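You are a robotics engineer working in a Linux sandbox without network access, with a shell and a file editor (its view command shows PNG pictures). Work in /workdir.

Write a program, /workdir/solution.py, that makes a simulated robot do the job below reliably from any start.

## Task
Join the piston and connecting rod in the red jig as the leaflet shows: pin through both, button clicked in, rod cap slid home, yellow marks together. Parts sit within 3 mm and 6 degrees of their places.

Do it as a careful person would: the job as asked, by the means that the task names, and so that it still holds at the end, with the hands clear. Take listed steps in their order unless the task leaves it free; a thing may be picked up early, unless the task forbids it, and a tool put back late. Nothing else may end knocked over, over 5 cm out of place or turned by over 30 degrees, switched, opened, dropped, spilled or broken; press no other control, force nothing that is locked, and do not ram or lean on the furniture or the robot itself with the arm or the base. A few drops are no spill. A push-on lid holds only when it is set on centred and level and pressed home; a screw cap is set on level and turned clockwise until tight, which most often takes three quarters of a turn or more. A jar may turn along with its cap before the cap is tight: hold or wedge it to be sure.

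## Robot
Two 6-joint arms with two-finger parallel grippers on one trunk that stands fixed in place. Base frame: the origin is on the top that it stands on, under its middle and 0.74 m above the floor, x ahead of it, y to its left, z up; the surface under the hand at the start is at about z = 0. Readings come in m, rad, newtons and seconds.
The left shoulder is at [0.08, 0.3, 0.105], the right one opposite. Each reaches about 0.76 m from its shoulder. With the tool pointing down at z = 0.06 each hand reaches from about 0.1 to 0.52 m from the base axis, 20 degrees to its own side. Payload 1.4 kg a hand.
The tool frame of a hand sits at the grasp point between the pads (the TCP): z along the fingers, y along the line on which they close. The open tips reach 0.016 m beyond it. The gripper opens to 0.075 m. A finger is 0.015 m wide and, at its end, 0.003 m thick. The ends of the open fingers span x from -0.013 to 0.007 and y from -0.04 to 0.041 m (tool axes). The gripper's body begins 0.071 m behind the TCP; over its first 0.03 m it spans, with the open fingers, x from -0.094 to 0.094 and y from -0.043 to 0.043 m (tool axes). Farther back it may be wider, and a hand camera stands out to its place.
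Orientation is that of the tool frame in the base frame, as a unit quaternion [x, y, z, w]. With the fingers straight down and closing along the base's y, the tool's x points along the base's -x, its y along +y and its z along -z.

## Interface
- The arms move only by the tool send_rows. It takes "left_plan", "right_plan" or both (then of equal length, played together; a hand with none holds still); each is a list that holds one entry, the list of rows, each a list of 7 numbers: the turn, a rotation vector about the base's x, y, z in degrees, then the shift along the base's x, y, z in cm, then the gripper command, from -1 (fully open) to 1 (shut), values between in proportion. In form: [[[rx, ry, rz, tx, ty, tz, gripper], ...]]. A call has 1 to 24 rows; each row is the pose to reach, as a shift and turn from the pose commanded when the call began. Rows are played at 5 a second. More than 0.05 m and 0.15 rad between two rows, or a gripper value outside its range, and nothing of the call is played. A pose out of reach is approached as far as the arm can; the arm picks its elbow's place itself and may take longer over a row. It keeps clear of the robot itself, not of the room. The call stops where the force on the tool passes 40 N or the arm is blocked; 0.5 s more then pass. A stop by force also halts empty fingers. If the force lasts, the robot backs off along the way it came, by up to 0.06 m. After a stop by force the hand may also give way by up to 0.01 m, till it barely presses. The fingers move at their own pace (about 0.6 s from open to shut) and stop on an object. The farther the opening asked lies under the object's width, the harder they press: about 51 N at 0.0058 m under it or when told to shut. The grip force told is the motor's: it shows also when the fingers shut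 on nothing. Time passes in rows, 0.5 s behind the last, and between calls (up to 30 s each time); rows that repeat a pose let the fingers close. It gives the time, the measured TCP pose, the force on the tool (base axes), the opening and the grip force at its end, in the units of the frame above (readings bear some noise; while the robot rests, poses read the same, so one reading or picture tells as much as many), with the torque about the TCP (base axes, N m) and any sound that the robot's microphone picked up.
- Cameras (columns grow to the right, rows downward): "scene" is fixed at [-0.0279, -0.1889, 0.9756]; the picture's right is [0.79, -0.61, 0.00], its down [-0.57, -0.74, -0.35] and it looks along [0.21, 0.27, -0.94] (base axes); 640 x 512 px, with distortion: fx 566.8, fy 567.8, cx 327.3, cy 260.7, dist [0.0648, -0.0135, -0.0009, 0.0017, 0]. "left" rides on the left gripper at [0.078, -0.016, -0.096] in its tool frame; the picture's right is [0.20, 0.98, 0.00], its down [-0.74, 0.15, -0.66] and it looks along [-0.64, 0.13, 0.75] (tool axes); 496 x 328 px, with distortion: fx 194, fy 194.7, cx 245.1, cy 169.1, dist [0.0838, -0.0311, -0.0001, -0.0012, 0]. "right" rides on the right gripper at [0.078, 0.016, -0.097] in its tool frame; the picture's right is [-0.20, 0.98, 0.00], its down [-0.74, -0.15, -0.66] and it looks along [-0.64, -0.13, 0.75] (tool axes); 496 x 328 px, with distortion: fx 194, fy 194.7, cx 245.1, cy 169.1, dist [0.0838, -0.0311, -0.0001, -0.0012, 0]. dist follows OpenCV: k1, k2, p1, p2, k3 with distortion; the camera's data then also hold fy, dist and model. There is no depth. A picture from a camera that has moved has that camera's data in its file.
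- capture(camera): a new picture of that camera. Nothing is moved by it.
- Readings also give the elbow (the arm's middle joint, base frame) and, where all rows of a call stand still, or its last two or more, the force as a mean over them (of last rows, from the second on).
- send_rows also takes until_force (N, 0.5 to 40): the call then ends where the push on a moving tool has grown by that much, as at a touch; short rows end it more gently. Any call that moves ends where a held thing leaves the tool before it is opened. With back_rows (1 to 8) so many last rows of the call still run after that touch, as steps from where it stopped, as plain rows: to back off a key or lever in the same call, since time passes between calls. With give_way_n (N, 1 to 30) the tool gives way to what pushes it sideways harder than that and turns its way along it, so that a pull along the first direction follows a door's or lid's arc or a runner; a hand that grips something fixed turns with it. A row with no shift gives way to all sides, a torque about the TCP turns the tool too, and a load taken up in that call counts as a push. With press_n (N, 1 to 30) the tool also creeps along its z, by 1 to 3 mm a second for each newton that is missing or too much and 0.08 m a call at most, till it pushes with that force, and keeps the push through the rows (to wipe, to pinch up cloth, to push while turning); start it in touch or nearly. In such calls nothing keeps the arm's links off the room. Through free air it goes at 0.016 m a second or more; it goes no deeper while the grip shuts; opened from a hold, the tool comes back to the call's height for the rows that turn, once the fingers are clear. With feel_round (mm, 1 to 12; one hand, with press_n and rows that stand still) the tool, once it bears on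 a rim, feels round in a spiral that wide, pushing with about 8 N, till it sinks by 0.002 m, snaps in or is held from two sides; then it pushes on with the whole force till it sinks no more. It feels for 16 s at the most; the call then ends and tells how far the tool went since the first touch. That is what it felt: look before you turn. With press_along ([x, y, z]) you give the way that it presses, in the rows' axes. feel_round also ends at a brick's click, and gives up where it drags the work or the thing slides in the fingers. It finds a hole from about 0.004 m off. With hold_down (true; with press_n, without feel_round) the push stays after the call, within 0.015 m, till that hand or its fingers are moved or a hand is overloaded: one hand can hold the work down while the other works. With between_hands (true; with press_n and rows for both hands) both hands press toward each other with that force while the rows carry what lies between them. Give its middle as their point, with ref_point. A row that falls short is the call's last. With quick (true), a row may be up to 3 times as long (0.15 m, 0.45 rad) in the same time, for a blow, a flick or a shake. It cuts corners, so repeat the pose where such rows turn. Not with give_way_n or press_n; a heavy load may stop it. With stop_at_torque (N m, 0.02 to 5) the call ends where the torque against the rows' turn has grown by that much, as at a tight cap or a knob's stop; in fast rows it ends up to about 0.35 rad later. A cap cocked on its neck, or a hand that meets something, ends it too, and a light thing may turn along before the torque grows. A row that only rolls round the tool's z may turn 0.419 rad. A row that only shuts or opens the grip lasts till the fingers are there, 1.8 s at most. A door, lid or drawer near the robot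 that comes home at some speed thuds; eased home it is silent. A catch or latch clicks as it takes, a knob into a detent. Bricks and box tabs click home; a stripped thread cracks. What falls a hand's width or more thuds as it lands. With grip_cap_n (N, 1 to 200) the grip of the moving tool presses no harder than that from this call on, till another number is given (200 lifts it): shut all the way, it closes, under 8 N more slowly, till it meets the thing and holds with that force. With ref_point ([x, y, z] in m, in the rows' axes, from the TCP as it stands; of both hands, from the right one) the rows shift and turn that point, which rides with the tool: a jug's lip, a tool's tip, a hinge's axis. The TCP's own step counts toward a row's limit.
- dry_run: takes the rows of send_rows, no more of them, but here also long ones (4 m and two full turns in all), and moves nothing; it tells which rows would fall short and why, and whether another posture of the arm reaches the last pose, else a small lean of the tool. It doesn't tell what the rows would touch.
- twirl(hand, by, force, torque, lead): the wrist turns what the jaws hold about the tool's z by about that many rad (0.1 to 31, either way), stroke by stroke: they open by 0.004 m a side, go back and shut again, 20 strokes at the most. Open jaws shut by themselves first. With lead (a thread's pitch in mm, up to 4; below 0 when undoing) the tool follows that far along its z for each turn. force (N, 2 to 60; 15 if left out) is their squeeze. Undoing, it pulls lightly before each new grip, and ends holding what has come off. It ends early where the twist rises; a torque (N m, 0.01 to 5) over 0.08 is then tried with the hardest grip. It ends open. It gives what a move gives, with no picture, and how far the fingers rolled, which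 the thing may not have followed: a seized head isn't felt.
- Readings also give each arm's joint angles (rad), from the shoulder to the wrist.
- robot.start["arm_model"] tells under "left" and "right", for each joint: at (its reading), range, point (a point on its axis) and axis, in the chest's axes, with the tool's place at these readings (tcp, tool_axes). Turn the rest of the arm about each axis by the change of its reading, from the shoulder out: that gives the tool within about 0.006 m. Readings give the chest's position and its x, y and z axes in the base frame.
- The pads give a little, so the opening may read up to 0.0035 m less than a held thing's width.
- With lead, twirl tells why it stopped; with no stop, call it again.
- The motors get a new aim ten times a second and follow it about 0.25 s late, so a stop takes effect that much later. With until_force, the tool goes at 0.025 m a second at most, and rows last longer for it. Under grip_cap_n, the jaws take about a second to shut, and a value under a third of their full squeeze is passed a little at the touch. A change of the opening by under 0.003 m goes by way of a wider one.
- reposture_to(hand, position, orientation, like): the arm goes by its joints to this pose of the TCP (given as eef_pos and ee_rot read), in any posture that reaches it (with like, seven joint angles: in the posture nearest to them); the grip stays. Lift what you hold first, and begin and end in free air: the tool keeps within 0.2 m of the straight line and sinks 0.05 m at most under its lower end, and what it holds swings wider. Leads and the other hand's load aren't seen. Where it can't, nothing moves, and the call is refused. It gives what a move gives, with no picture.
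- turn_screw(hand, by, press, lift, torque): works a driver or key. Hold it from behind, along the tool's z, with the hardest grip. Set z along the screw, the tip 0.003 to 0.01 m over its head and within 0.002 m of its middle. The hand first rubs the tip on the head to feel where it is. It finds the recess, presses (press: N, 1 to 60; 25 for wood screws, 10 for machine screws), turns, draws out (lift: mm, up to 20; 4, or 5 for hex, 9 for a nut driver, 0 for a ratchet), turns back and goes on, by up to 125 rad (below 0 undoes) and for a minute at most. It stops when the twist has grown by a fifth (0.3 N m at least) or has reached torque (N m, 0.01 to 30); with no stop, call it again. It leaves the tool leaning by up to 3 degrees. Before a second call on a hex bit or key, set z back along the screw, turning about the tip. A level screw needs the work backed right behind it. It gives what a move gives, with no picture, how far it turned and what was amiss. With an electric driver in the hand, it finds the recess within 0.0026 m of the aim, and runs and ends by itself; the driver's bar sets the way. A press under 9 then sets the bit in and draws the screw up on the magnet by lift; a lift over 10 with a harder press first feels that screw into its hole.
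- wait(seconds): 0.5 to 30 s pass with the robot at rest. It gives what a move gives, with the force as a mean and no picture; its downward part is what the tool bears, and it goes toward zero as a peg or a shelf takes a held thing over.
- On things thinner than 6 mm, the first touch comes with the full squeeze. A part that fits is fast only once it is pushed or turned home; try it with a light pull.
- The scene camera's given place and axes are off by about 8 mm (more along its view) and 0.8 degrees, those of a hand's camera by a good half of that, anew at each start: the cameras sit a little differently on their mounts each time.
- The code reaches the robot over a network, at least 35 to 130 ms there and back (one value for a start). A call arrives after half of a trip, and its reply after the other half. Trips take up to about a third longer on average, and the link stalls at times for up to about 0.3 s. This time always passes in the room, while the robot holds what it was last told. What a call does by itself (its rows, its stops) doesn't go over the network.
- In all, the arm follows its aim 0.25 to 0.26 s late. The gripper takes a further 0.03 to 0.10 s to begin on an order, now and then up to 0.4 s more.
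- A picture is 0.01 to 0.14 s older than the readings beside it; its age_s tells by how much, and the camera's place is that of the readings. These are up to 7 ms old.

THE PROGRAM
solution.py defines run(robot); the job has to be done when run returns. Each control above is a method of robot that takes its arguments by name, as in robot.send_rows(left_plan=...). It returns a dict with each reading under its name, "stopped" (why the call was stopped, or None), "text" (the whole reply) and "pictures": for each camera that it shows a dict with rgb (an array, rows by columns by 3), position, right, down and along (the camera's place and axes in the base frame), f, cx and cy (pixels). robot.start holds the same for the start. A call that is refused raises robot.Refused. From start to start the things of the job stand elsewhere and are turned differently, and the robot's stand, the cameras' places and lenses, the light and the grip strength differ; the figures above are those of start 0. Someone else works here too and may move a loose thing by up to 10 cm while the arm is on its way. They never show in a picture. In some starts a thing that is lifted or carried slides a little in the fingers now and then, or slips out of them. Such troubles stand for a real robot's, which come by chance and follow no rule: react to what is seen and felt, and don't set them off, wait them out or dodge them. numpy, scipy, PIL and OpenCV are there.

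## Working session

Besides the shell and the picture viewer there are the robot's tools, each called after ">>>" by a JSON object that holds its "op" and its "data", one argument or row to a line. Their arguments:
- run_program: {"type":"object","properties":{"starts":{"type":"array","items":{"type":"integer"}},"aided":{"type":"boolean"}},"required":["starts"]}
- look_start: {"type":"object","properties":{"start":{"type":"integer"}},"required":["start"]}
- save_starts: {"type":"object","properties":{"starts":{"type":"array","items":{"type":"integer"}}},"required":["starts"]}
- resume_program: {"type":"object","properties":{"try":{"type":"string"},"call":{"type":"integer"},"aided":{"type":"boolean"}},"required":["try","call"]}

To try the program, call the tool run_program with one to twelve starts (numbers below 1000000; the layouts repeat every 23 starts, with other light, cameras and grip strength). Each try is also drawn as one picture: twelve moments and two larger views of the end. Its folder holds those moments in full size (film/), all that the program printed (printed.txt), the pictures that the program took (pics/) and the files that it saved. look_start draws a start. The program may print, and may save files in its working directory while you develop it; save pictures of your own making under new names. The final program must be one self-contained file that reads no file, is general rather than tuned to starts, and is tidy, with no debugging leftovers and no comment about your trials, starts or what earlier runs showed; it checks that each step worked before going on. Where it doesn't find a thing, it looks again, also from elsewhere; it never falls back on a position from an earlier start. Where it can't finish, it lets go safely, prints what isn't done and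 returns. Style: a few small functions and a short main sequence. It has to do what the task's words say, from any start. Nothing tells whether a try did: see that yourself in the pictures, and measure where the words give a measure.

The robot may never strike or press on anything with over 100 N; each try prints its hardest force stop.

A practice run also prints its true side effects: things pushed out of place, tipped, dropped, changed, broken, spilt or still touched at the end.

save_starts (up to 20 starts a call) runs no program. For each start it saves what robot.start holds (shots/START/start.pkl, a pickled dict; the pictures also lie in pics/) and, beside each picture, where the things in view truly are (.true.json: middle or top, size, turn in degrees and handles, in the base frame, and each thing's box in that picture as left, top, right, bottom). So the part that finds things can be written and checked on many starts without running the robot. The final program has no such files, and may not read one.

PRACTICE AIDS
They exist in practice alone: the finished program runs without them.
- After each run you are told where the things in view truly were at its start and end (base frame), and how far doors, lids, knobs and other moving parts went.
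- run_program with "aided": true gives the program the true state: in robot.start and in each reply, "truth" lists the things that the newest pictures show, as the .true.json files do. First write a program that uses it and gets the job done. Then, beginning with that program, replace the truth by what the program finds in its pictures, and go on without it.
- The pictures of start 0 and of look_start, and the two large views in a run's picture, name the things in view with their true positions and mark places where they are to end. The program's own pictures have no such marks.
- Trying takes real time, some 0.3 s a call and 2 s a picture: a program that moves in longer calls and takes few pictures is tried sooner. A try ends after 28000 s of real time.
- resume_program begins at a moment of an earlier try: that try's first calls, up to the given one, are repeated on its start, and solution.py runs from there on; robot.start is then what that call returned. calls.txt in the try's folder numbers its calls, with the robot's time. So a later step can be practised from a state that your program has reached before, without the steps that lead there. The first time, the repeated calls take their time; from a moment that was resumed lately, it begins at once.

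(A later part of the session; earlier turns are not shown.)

View /workdir/v/a.png

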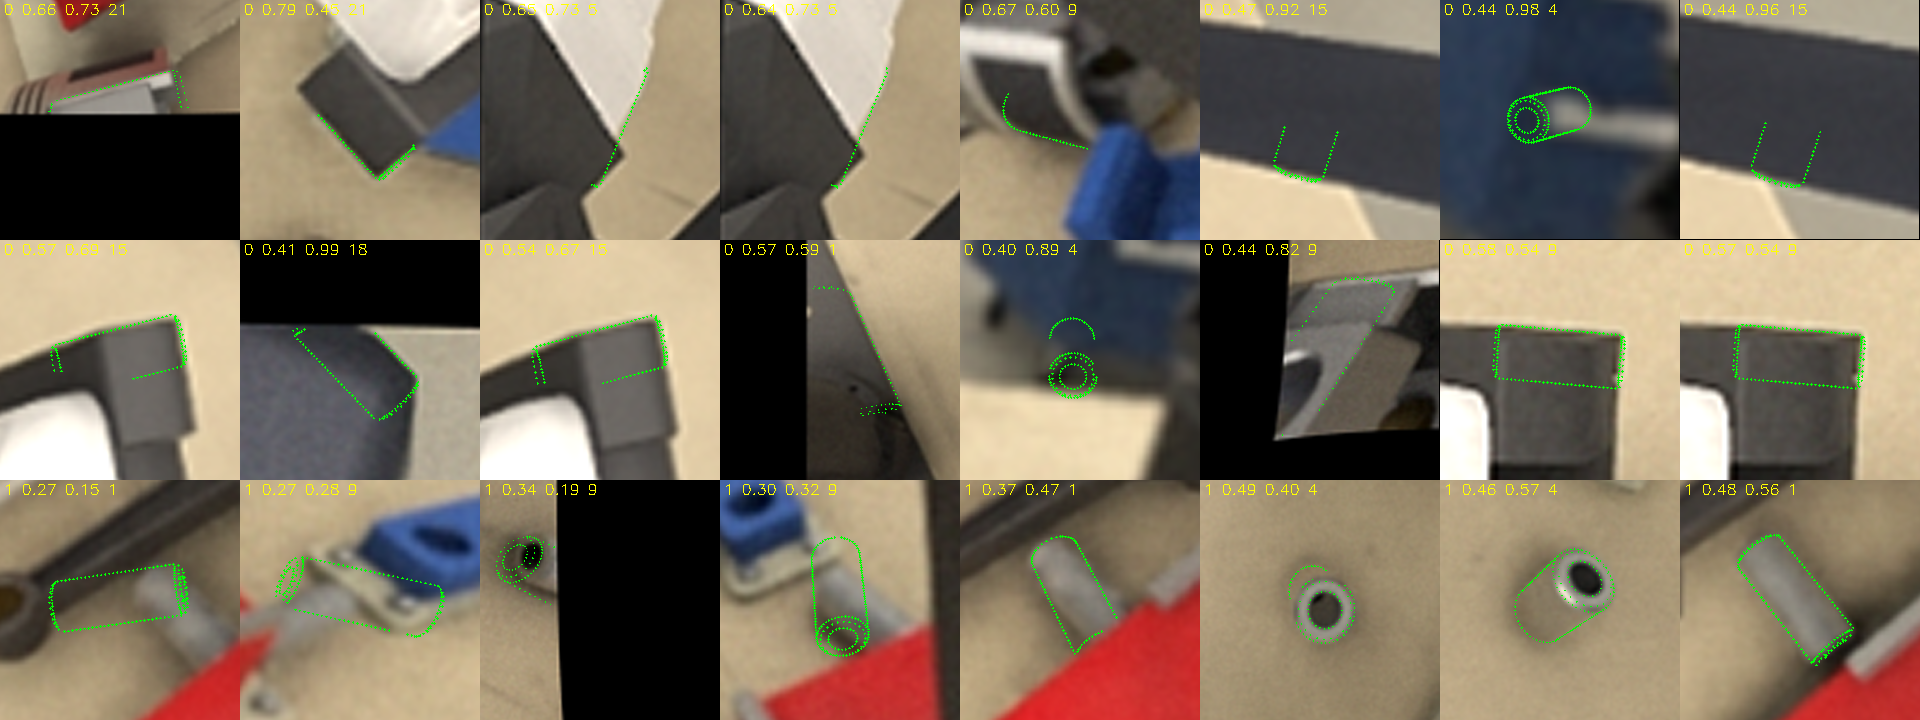

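View /workdir/v/b.png

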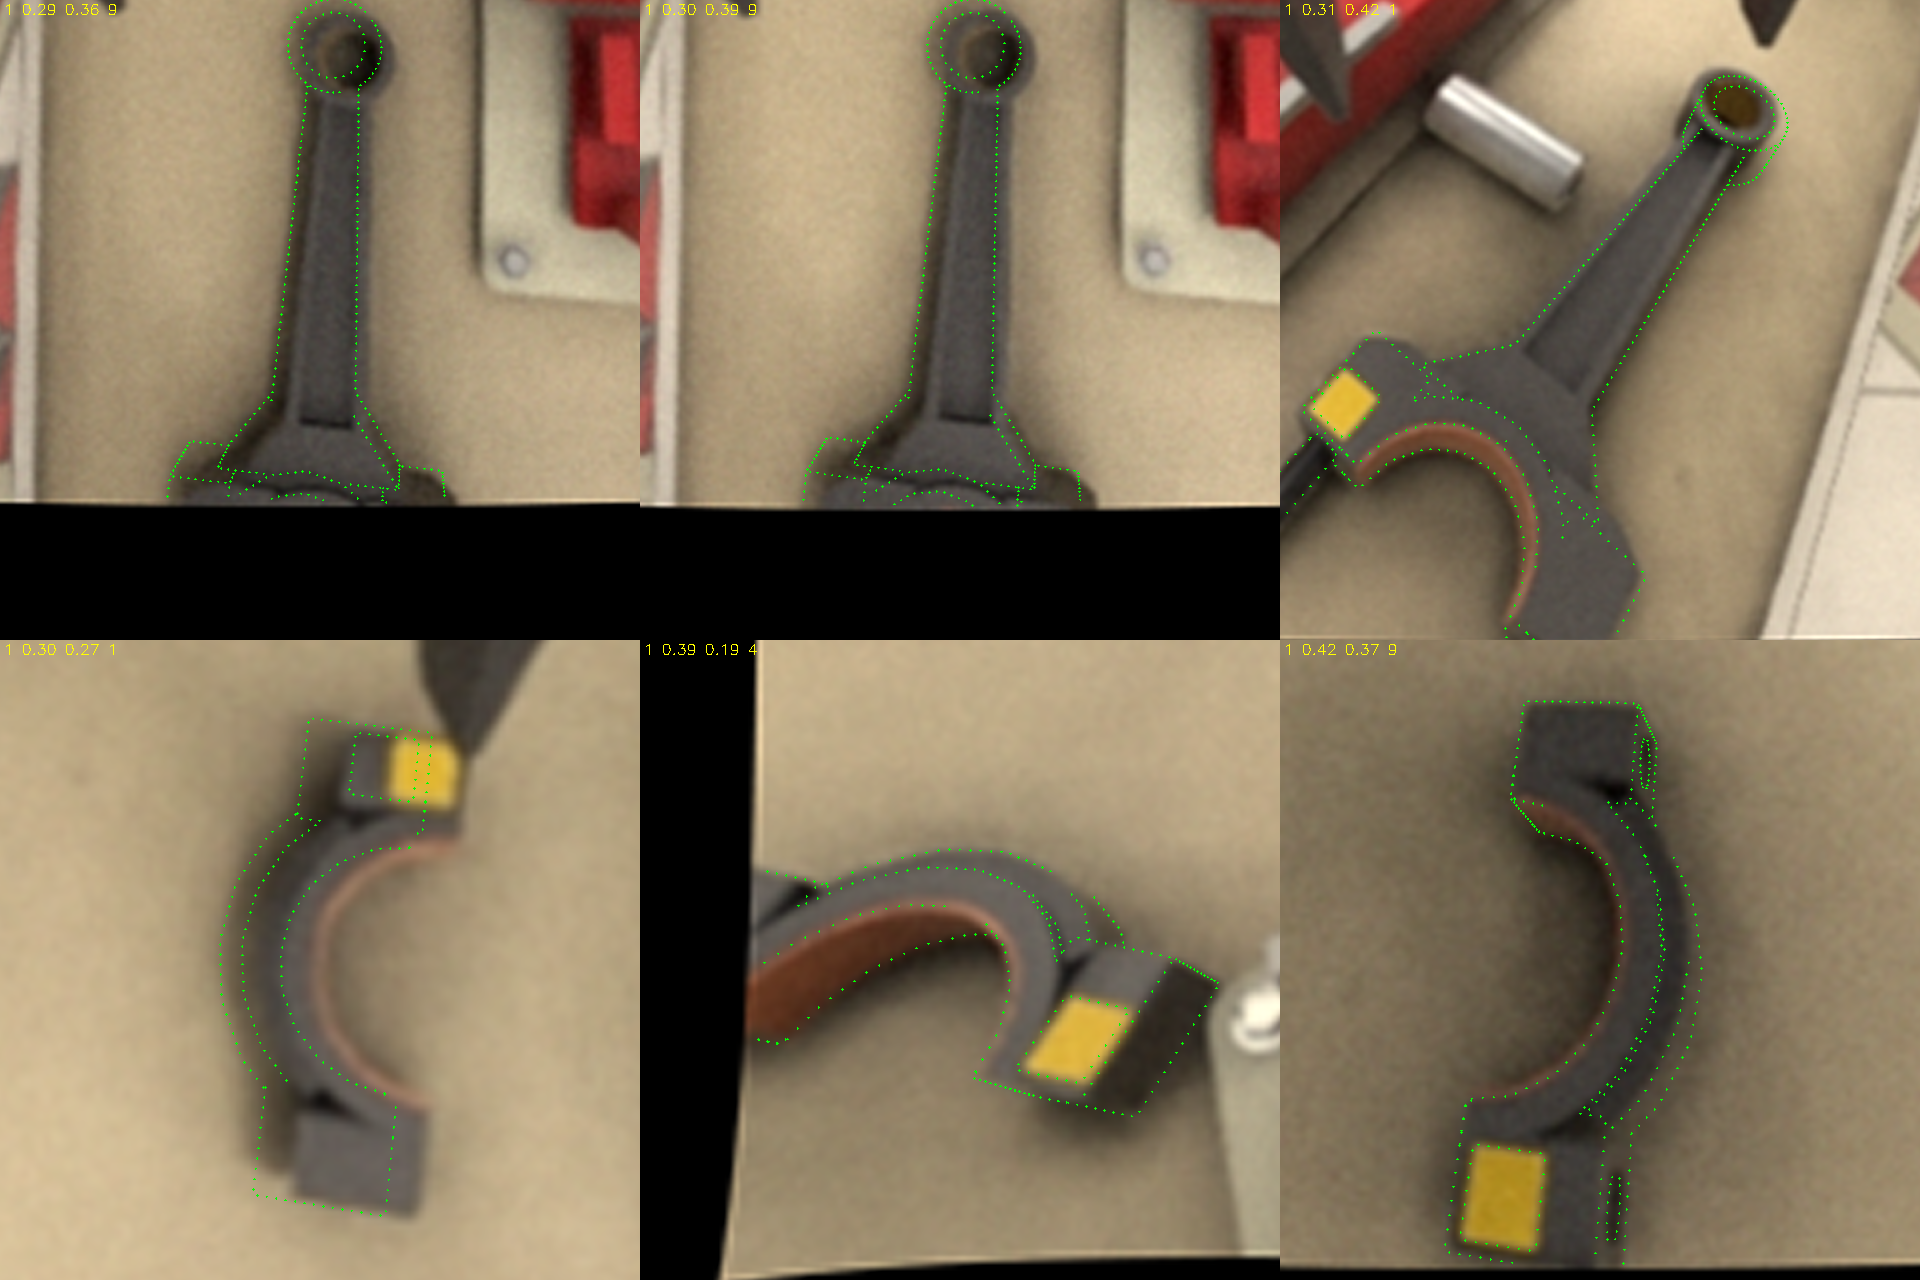

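```bash
cd /workdir; ls; wc -l dev/*.py
```

```text
dev
pics
runs
shots
solution.py
start0
v
    64 dev/arm0.py
    74 dev/cal.py
    15 dev/crop.py
    29 dev/ds.py
    33 dev/kin.py
     3 dev/lib.py
    15 dev/m3.py
    25 dev/m4.py
    29 dev/m_fin.py
    38 dev/m_jig.py
    47 dev/m_parts.py
    55 dev/m_parts2.py
    16 dev/mont.py
   214 dev/p1_geo.py
   146 dev/p2_models.py
   235 dev/p3_vision.py
    84 dev/p4_kin.py
    49 dev/p5_belief.py
   145 dev/p6_arm.py
   235 dev/p7_cell.py
   106 dev/p8_find.py
    23 dev/plot.py
    37 dev/rec.py
    16 dev/replay.py
    17 dev/sheet.py
    16 dev/show.py
    20 dev/t1.py
    21 dev/t10.py
    13 dev/t11.py
    10 dev/t12.py
    11 dev/t13.py
    10 dev/t14.py
    15 dev/t15.py
    26 dev/t16.py
    10 dev/t17.py
     8 dev/t18.py
    16 dev/t2.py
    16 dev/t3.py
    29 dev/t4.py
    10 dev/t5.py
    23 dev/t6.py
    13 dev/t7.py
    21 dev/t8.py
    13 dev/t9.py
  2051 total
```

```bash
cd /workdir/dev; cat p1_geo.py p2_models.py
```

```text
import contextlib
import functools
import itertools

import cv2
import numpy as np
from scipy.spatial import ConvexHull
from scipy.spatial.transform import Rotation

MM = 0.001
DEG = np.pi / 180
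X, Y, Z = np.eye(3)
DICE = np.random.default_rng(0)


# ---------------------------------------------------------------- poses

def unit(v):
    v = np.asarray(v, float)
    return v / (np.linalg.norm(v, axis=-1, keepdims=True) + 1e-12)


def pose(place=(0, 0, 0), turn=(0, 0, 0)):
    """4x4 pose from a place and a rotation vector or matrix."""
    T = np.eye(4)
    turn = np.asarray(turn, float)
    T[:3, :3] = turn if turn.ndim == 2 else cv2.Rodrigues(turn)[0]
    T[:3, 3] = place
    return T


def spin(axis, degrees):
    return pose(turn=unit(axis) * degrees * DEG)


def inv(T):
    return pose(-T[:3, :3].T @ T[:3, 3], T[:3, :3].T)


def carry(T, points):
    return np.asarray(points) @ T[:3, :3].T + T[:3, 3]


def rotvec(R):
    sine = np.array([R[2, 1] - R[1, 2], R[0, 2] - R[2, 0], R[1, 0] - R[0, 1]]) / 2
    size, cosine = np.linalg.norm(sine), (R[0, 0] + R[1, 1] + R[2, 2] - 1) / 2
    if cosine < -0.99:
        return Rotation.from_matrix(R[:3, :3]).as_rotvec()
    return sine * (np.arctan2(size, cosine) / size if size > 1e-9 else 1)


def gap(A, B):
    """Shift and turn, in the outer axes, that lead from pose A to pose B."""
    return np.r_[B[:3, 3] - A[:3, 3], rotvec(B[:3, :3] @ A[:3, :3].T)]


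def moved(T, step):
    """Pose T after a shift and a turn about its own origin, in the outer axes."""
    turn = pose(turn=step[3:])[:3, :3] if len(step) > 3 else np.eye(3)
    return pose(T[:3, 3] + step[:3], turn @ T[:3, :3])


def angle(a, b):
    return np.arccos(np.clip(unit(a) @ unit(b), -1, 1)) / DEG


def turns(axis, angles, place=(0, 0, 0)):
    """Stack of poses that lie at a place and are turned about x, y or z."""
    T = np.zeros(np.shape(angles) + (4, 4)) + pose(place)
    i, j = (axis + 1) % 3, (axis + 2) % 3
    T[..., i, i] = T[..., j, j] = np.cos(angles)
    T[..., j, i] = np.sin(angles)
    T[..., i, j] = -T[..., j, i]
    return T


def spread(shift, turn, axes=np.eye(3)):
    """Covariance of a pose from its doubts along (mm) and about (degrees) some axes."""
    frame = np.kron(np.eye(2), axes[:3, :3])
    sigma = np.r_[np.ones(3) * shift * MM, np.ones(3) * turn * DEG]
    return frame @ np.diag(sigma ** 2) @ frame.T


def swing(origin, T, shift, turn):
    """Covariance of a pose that rides on something that shifts and turns about an origin."""
    M = np.eye(6)
    M[:3, 3:] = np.cross(np.eye(3), T[:3, 3] - origin).T
    return M @ spread(shift, turn) @ M.T


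# ---------------------------------------------------------------- shapes

RED, BLUE, BRASS, DARK, STEEL, METAL, PALE, PLAIN = range(8)


class Shape:
    """Union of convex solids (corners, paint) and painted marks (outline, normals, paint), given in mm."""

    def __init__(self, solids, marks=(), step=2.0, creases=True):
        hulls = [ConvexHull(np.asarray(points, float) * MM) for points, _ in solids]
        planes = [np.unique(hull.equations.round(6), axis=0) for hull in hulls]
        self.planes = np.vstack(planes)
        self.first = np.cumsum([0] + [len(p) for p in planes[:-1]])
        self.points = np.vstack([hull.points for hull in hulls])
        self.middle = (self.points.min(axis=0) + self.points.max(axis=0)) / 2
        self.radius = np.linalg.norm(self.points - self.middle, axis=1).max()
        rows = [self.solid_edges(hull, paint, step * MM) for hull, (_, paint) in zip(hulls, solids)]
        rows += [self.mark_edges(line, normal, paint, step * MM) for line, normal, paint in marks]
        rows = np.vstack(rows)
        self.at, self.along, self.out, self.face_a, self.face_b = np.split(rows[:, :15], 5, axis=1)
        self.sharp, self.painted = (rows[:, 15] > 0) & creases, rows[:, 15] > 1
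        self.paint = rows[:, 16].astype(int)
        self.skin, self.skin_normal = self.surface(hulls)

    def surface(self, hulls, count=500):
        """Points strewn over the outside, and their normals."""
        corners = np.vstack([hull.points[hull.simplices] for hull in hulls])
        normals = np.vstack([hull.equations[:, :3] for hull in hulls])
        areas = np.linalg.norm(np.cross(corners[:, 1] - corners[:, 0], corners[:, 2] - corners[:, 0]), axis=1)
        dice = np.random.default_rng(0)
        chosen = dice.choice(len(areas), count, p=areas / areas.sum())
        points = np.einsum("ij,ijk->ik", dice.dirichlet((1, 1, 1), count), corners[chosen])
        outside = self.distance(points + 0.2 * MM * normals[chosen]) > 0
        return points[outside], normals[chosen][outside]

    def distance(self, points):
        """Signed distance from the shape; beside its edges, a little less."""
        if len(points) > 4000:
            return np.concatenate([self.distance(half) for half in np.array_split(points, 2)])
        heights = points @ self.planes[:, :3].T + self.planes[:, 3]
        return np.maximum.reduceat(heights, self.first, axis=1).min(axis=1)

    def solid_edges(self, hull, paint, step):
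        rows = []
        for i, j in np.ndindex(hull.neighbors.shape):
            k = hull.neighbors[i, j]
            a, b = hull.equations[[i, k], :3]
            if k > i and a @ b < 0.9999:
                p, q = hull.points[np.delete(hull.simplices[i], j)]
                count = max(1, round(np.linalg.norm(q - p) / step))
                rest = [*unit(q - p), *unit(a + b), *a, *b, a @ b < 0.85, paint]
                rows += [[*(p + (q - p) * (n + 0.5) / count), *rest] for n in range(count)]
        rows = np.array(rows)
        at, a, b = rows[:, :3], rows[:, 9:12], rows[:, 12:15]
        solid = [self.distance(at + 0.2 * MM * way) < 0 for way in (a + b, a - b, b - a)]
        crease = solid[0] & (solid[1] != solid[2])
        return rows[crease | ~(solid[0] | solid[1] | solid[2])]

    @staticmethod
    def mark_edges(line, normal, paint, step):
        """The paint lies to the left of the line, seen from outside."""
        line = np.asarray(line, float) * MM
        normal = np.broadcast_to(normal, line.shape)
        rows = []
        for p, q, a, b in zip(line, line[1:], normal, normal[1:]):
            count = max(1, round(np.linalg.norm(q - p) / step))
            face = unit(a + b)
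            rest = [*unit(q - p), *unit(np.cross(q - p, face)), *face, *face, 2, paint]
            rows += [[*(p + (q - p) * (n + 0.5) / count), *rest] for n in range(count)]
        return np.array(rows)

    def hides(self, eye, points, growth=-0.25 * MM):
        """Which of the points lie behind the shape, seen from the eye."""
        if len(points) > 4000:
            return np.concatenate([self.hides(eye, half, growth) for half in np.array_split(points, 2)])
        hidden = np.linalg.norm(np.cross(unit(points - eye), self.middle - eye), axis=1) < self.radius + 2 * MM
        normals = self.planes[:, :3].astype(np.float32)
        height = (normals @ eye + self.planes[:, 3] - growth).astype(np.float32)
        slope = (points[hidden] - eye).astype(np.float32) @ normals.T
        slope[slope == 0] = 1e-12
        reach = -height / slope
        enter = np.maximum.reduceat(np.where(slope < 0, reach, 0), self.first, axis=1)
        leave = np.minimum.reduceat(np.where(slope > 0, reach, 1), self.first, axis=1)
        hidden[hidden] = (enter < np.minimum(leave, 1)).any(axis=1)
        return hidden


def box(xs, ys, zs):
    return np.array(list(itertools.product(xs, ys, zs)), float)


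def arc(radius, start=0, end=360, count=24, middle=(0, 0)):
    turn = np.linspace(start, end, count + 1) * DEG
    return np.c_[np.cos(turn), np.sin(turn)] * radius + middle


def level(outline, z):
    return np.c_[outline, np.full(len(outline), z)]


def prism(outline, *heights):
    return np.vstack([level(outline, z) for z in heights])


def lathe(*profile, count=24, middle=(0, 0)):
    return np.vstack([level(arc(radius, count=count, middle=middle)[1:], z) for radius, z in profile])


def ring(inner, outer, start, end, heights, count, middle=(0, 0)):
    a, b = arc(inner, start, end, count, middle), arc(outer, start, end, count, middle)
    return [prism(np.vstack([a[i:i + 2], b[i:i + 2]]), *heights) for i in range(count)]


def rectangle(xs, ys):
    return np.array([(xs[i], ys[j]) for i, j in ((0, 0), (1, 0), (1, 1), (0, 1), (0, 0))], float)


def mirrored(points, axis=1):
    return [points, points * np.where(np.arange(3) == axis, -1, 1)]


def on_x(points):
    """Lays a body that was built along z along x."""
    return np.asarray(points)[..., [2, 0, 1]]


# ---------------------------------------------------------------- the things, in mm

def painted(paint, *solids):
    return [(solid, paint) for solid in solids]


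def yellow_mark(xs):
    return level(rectangle(xs, (-36.5, -26.1)), 10), Z, BRASS


def jig_shape():
    """x runs from the block's face at the cradle to the far end of the rails."""
    plate = np.vstack([prism(arc(6, a, a + 90, 3, middle), 0, 5.9) for a, middle in
                       ((0, (222.6, 51.7)), (90, (-79.8, 51.7)), (180, (-79.8, -51.7)), (270, (222.6, -51.7)))])
    return Shape(painted(PLAIN, plate)
                 + painted(STEEL, *mirrored(box((88.4, 208), (40.3, 45.7), (40.3, 46.9))))
                 + painted(RED, box((0, 208), (-45.5, 45.5), (5.9, 40.3)), box((-65.4, -4.3), (-31.6, 31.6), (5.9, 12)),
                           box((-65.7, -58.3), (-19.8, 19.8), (12, 37.6)),
                           *mirrored(box((-40.6, -10.9), (17.3, 25.8), (12, 26.1)))), step=3)


def cradle_shape():
    return Shape(painted(PLAIN, box((-48.5, 48.5), (-41.5, 41.5), (0, 6)))
                 + painted(BLUE, box((-30.5, 30), (-35, 35), (6, 12)), box((-30.5, -22.5), (-21, 21), (12, 40)),
                           *mirrored(box((-8, 21), (22, 32), (12, 20)))), step=4)


def sockets_shape():
    return Shape([(box((-60, 60), (-24, 24), (0, 6)), PLAIN), (box((-43, 43), (-16.5, 16.5), (6, 20.2)), BLUE)],
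                 [(level(arc(10, count=12, middle=(x, 0)), 20.2), Z, PLAIN) for x in (-25, 25)], step=4)


def leaflet_shape():
    """x runs along its foot, y away from the reader."""
    return Shape(painted(PALE, np.vstack([box((-210, 210), (0, 3), [0]), box((-210, 210), (135, 138), [265])])), step=12)


def piston_shape():
    """The origin is in the middle of the bore; x points out of the skirt, z out of the open end of the bore."""
    def band(x, start, end, count):
        line = arc(38.4, start, end, count)
        return on_x(level(line, x)), on_x(level(line / 38.4, 0))

    solids = painted(STEEL, on_x(lathe((38.4, -27.4), (38.4, -15.6), count=36)),
                     *(on_x(wall) for a in (0, 180) for wall in ring(34.9, 38.4, a - 41, a + 41, (-15.6, 22.2), 5)),
                     *mirrored(box((-15.6, 16.2), (-15.8, 15.8), (10.45, 28)), 2),
                     *mirrored(box((-15.6, 15.7), (-29, 29), (21.5, 25.4)), 2))
    solids += painted(BRASS, lathe((11.5, -28), (11.5, -37), count=12))
    marks = [(level(arc(10.25), 28), Z, PLAIN), (*band(-26.2, 360, 0, 36), DARK), (*band(-17.2, 0, 360, 36), DARK)]
    for a in (0, 180):
        sides = band(-8.5, a - 30.4, a + 30.4, 6), band(18.2, a + 30.4, a - 30.4, 6), band(-8.5, a - 30.4, a, 0)
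        marks.append((*(np.vstack(rows) for rows in zip(*sides)), DARK))
    return Shape(solids, marks)


def rod_shape():
    """The origin is in the eye; x points to the studs, z out of the marked side."""
    return Shape(painted(DARK, lathe((14.15, -10), (14.15, 10)),
                         prism([(12, -7.45), (12, 7.45), (99.2, 11.4), (99.2, -11.4)], -7, 7),
                         prism([(99.2, -11.4), (99.2, 11.4), (116.1, 25.1), (116.1, -25.1)], -7, 7),
                         *ring(21, 26.2, 90, 270, (-10, 10), 8, (139.1, 0)),
                         *mirrored(box((117.9, 139.1), (20.8, 37.6), (-10, 10))),
                         *mirrored(on_x(lathe((3.5, 139.1), (3.5, 171), count=12, middle=(30.8, 0))))),
                 [(level(arc(9.9), 10), Z, PLAIN), yellow_mark((127.1, 137.4))])


def cap_shape():
    """The origin is in the split face; x points to the arch, z out of the marked side."""
    holes = [(on_x(level(arc(4.4, count=12, middle=(y, 0)), x)), way * X, PLAIN)
             for y in (-31, 31) for x, way in ((0, -1), (20.5, 1))]
    return Shape(painted(DARK, *ring(21.05, 27, -90, 90, (-9.9, 9.9), 10), *ring(27, 30.8, -54, 54, (-7, 7), 6),
                         *mirrored(box((0, 20.5), (21.1, 38), (-9.9, 9.9)))), holes + [yellow_mark((2, 12.5))], step=1.5)


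def pin_shape():
    return Shape(painted(STEEL, lathe((8.15, -24), (9.4, -22.75), (9.4, 22.75), (8.15, 24))),
                 [(level(arc(5.25), 24), Z, DARK), (level(arc(5.25)[::-1], -24), -Z, DARK)], step=1.5)


def button_shape():
    """The stem points down."""
    return Shape(painted(BRASS, lathe((11.5, -2.5), (11.5, 6.5), (6, 7.3)), lathe((8.25, -7.5), (9.5, -6.25), (9.5, -2.5))),
                 step=1.2)


# A finger's sections in the tool frame: z, least x, most x, thickness.
FINGER = np.array([(16, -3.6, 6.5, 2.6), (9.7, -10, 7.1, 3.8), (-11, -24.8, 8.3, 6.2), (-45, -42, 11.3, 17)])


@functools.cache
def fingers_shape(width, with_roots):
    sections = [box((low, high), (width / 2, width / 2 + thick), [z]) for z, low, high, thick in FINGER]
    solids = [solid for pair in zip(sections, sections[1:]) for solid in mirrored(np.vstack(pair))]
    root = np.vstack([sections[2], box((-70, 14), (width / 2, width / 2 + 30), (-50, -70))])
    return Shape(painted(DARK, *solids, *mirrored(root) * with_roots), creases=False)


def fixtures_shape():
    """The mast with its head and the plates under the arms, in the base frame."""
    return Shape(painted(PLAIN, lathe((52, 0), (52, 50), (36, 55), (36, 100), count=12, middle=(-8, 0)),
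                         np.vstack([lathe((26, 90), count=8, middle=(-12, 0)), lathe((30, 640), count=8, middle=(-250, 0))]),
                         box((-330, -170), (-70, 70), (600, 760)), *mirrored(box((22, 98), (198, 402), (0, 8)))), step=200)


def backdrop_shape():
    """The wall and the cartons along it, from the jig's row."""
    return Shape(painted(PLAIN, box((-1500, 1500), (395, 600), (0, 900)), box((-1500, 1500), (300, 400), (0, 90))), step=2000)


def resting(shape, ways):
    """Poses on the bench from a list of attitudes, each with its turns about the vertical."""
    return np.array([pose((0, 0, -carry(T, shape.points)[:, 2].min())) @ spin(Z, yaw) @ T for T, yaws in ways for yaw in yaws])


def around(step):
    return range(0, 360, step)


class Kind:
    """A shape, the ways in which it rests on the bench and a blob of paint (place and size, mm) to spot it by."""

    def __init__(self, shape, paint, heart, size, rests, sure=0.45, blur=0.3):
        self.shape, self.paint, self.size, self.sure, self.blur = shape, paint, size * MM, sure, blur
        self.rests = resting(shape, rests)
        self.hearts = np.array([(*carry(T, np.array(heart) * MM)[:2], 0.88 * carry(T, shape.points)[:, 2].max())
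                                for T in self.rests])


FLAT = np.eye(4)
KINDS = {
    "jig": Kind(jig_shape(), RED, (95, 0, 40), 90, [(FLAT, range(-170, -9, 4))], 0.4),
    "cradle": Kind(cradle_shape(), BLUE, (0, 0, 0), 60, [(FLAT, [0])], 0.25, 1.5),
    "sockets": Kind(sockets_shape(), BLUE, (0, 0, 0), 40, [(FLAT, [0])], 0.25, 1.0),
    "leaflet": Kind(leaflet_shape(), PALE, (0, 0, 0), 0, [(FLAT, [0])], 0.4, 3.0),
    "piston": Kind(piston_shape(), METAL, (-4, 0, 8), 60,
                   [(spin(X, roll), around(20)) for roll in (-30, 0, 30, 90, -90)] + [(spin(Y, 90), around(30))], 0.33),
    "rod": Kind(rod_shape(), BRASS, (132, -31, 10), 10, [(FLAT, around(5))], 0.38),
    "pin": Kind(pin_shape(), METAL, (0, 0, 0), 19, [(FLAT, [0]), (spin(Y, 90), range(0, 180, 15))]),
    "button": Kind(button_shape(), BRASS, (0, 0, 2), 20,
                   [(FLAT, [0]), (spin(Y, 180), [0]), (spin(Y, 90), around(30)), (spin(Y, 62), around(30))]),
    "cap": Kind(cap_shape(), BRASS, (7, -31, 10), 10, [(FLAT, around(10))], 0.38),
}
PARTS = ("piston", "rod", "pin", "button", "cap")
FIXTURES, BACKDROP = fixtures_shape(), backdrop_shape()
```

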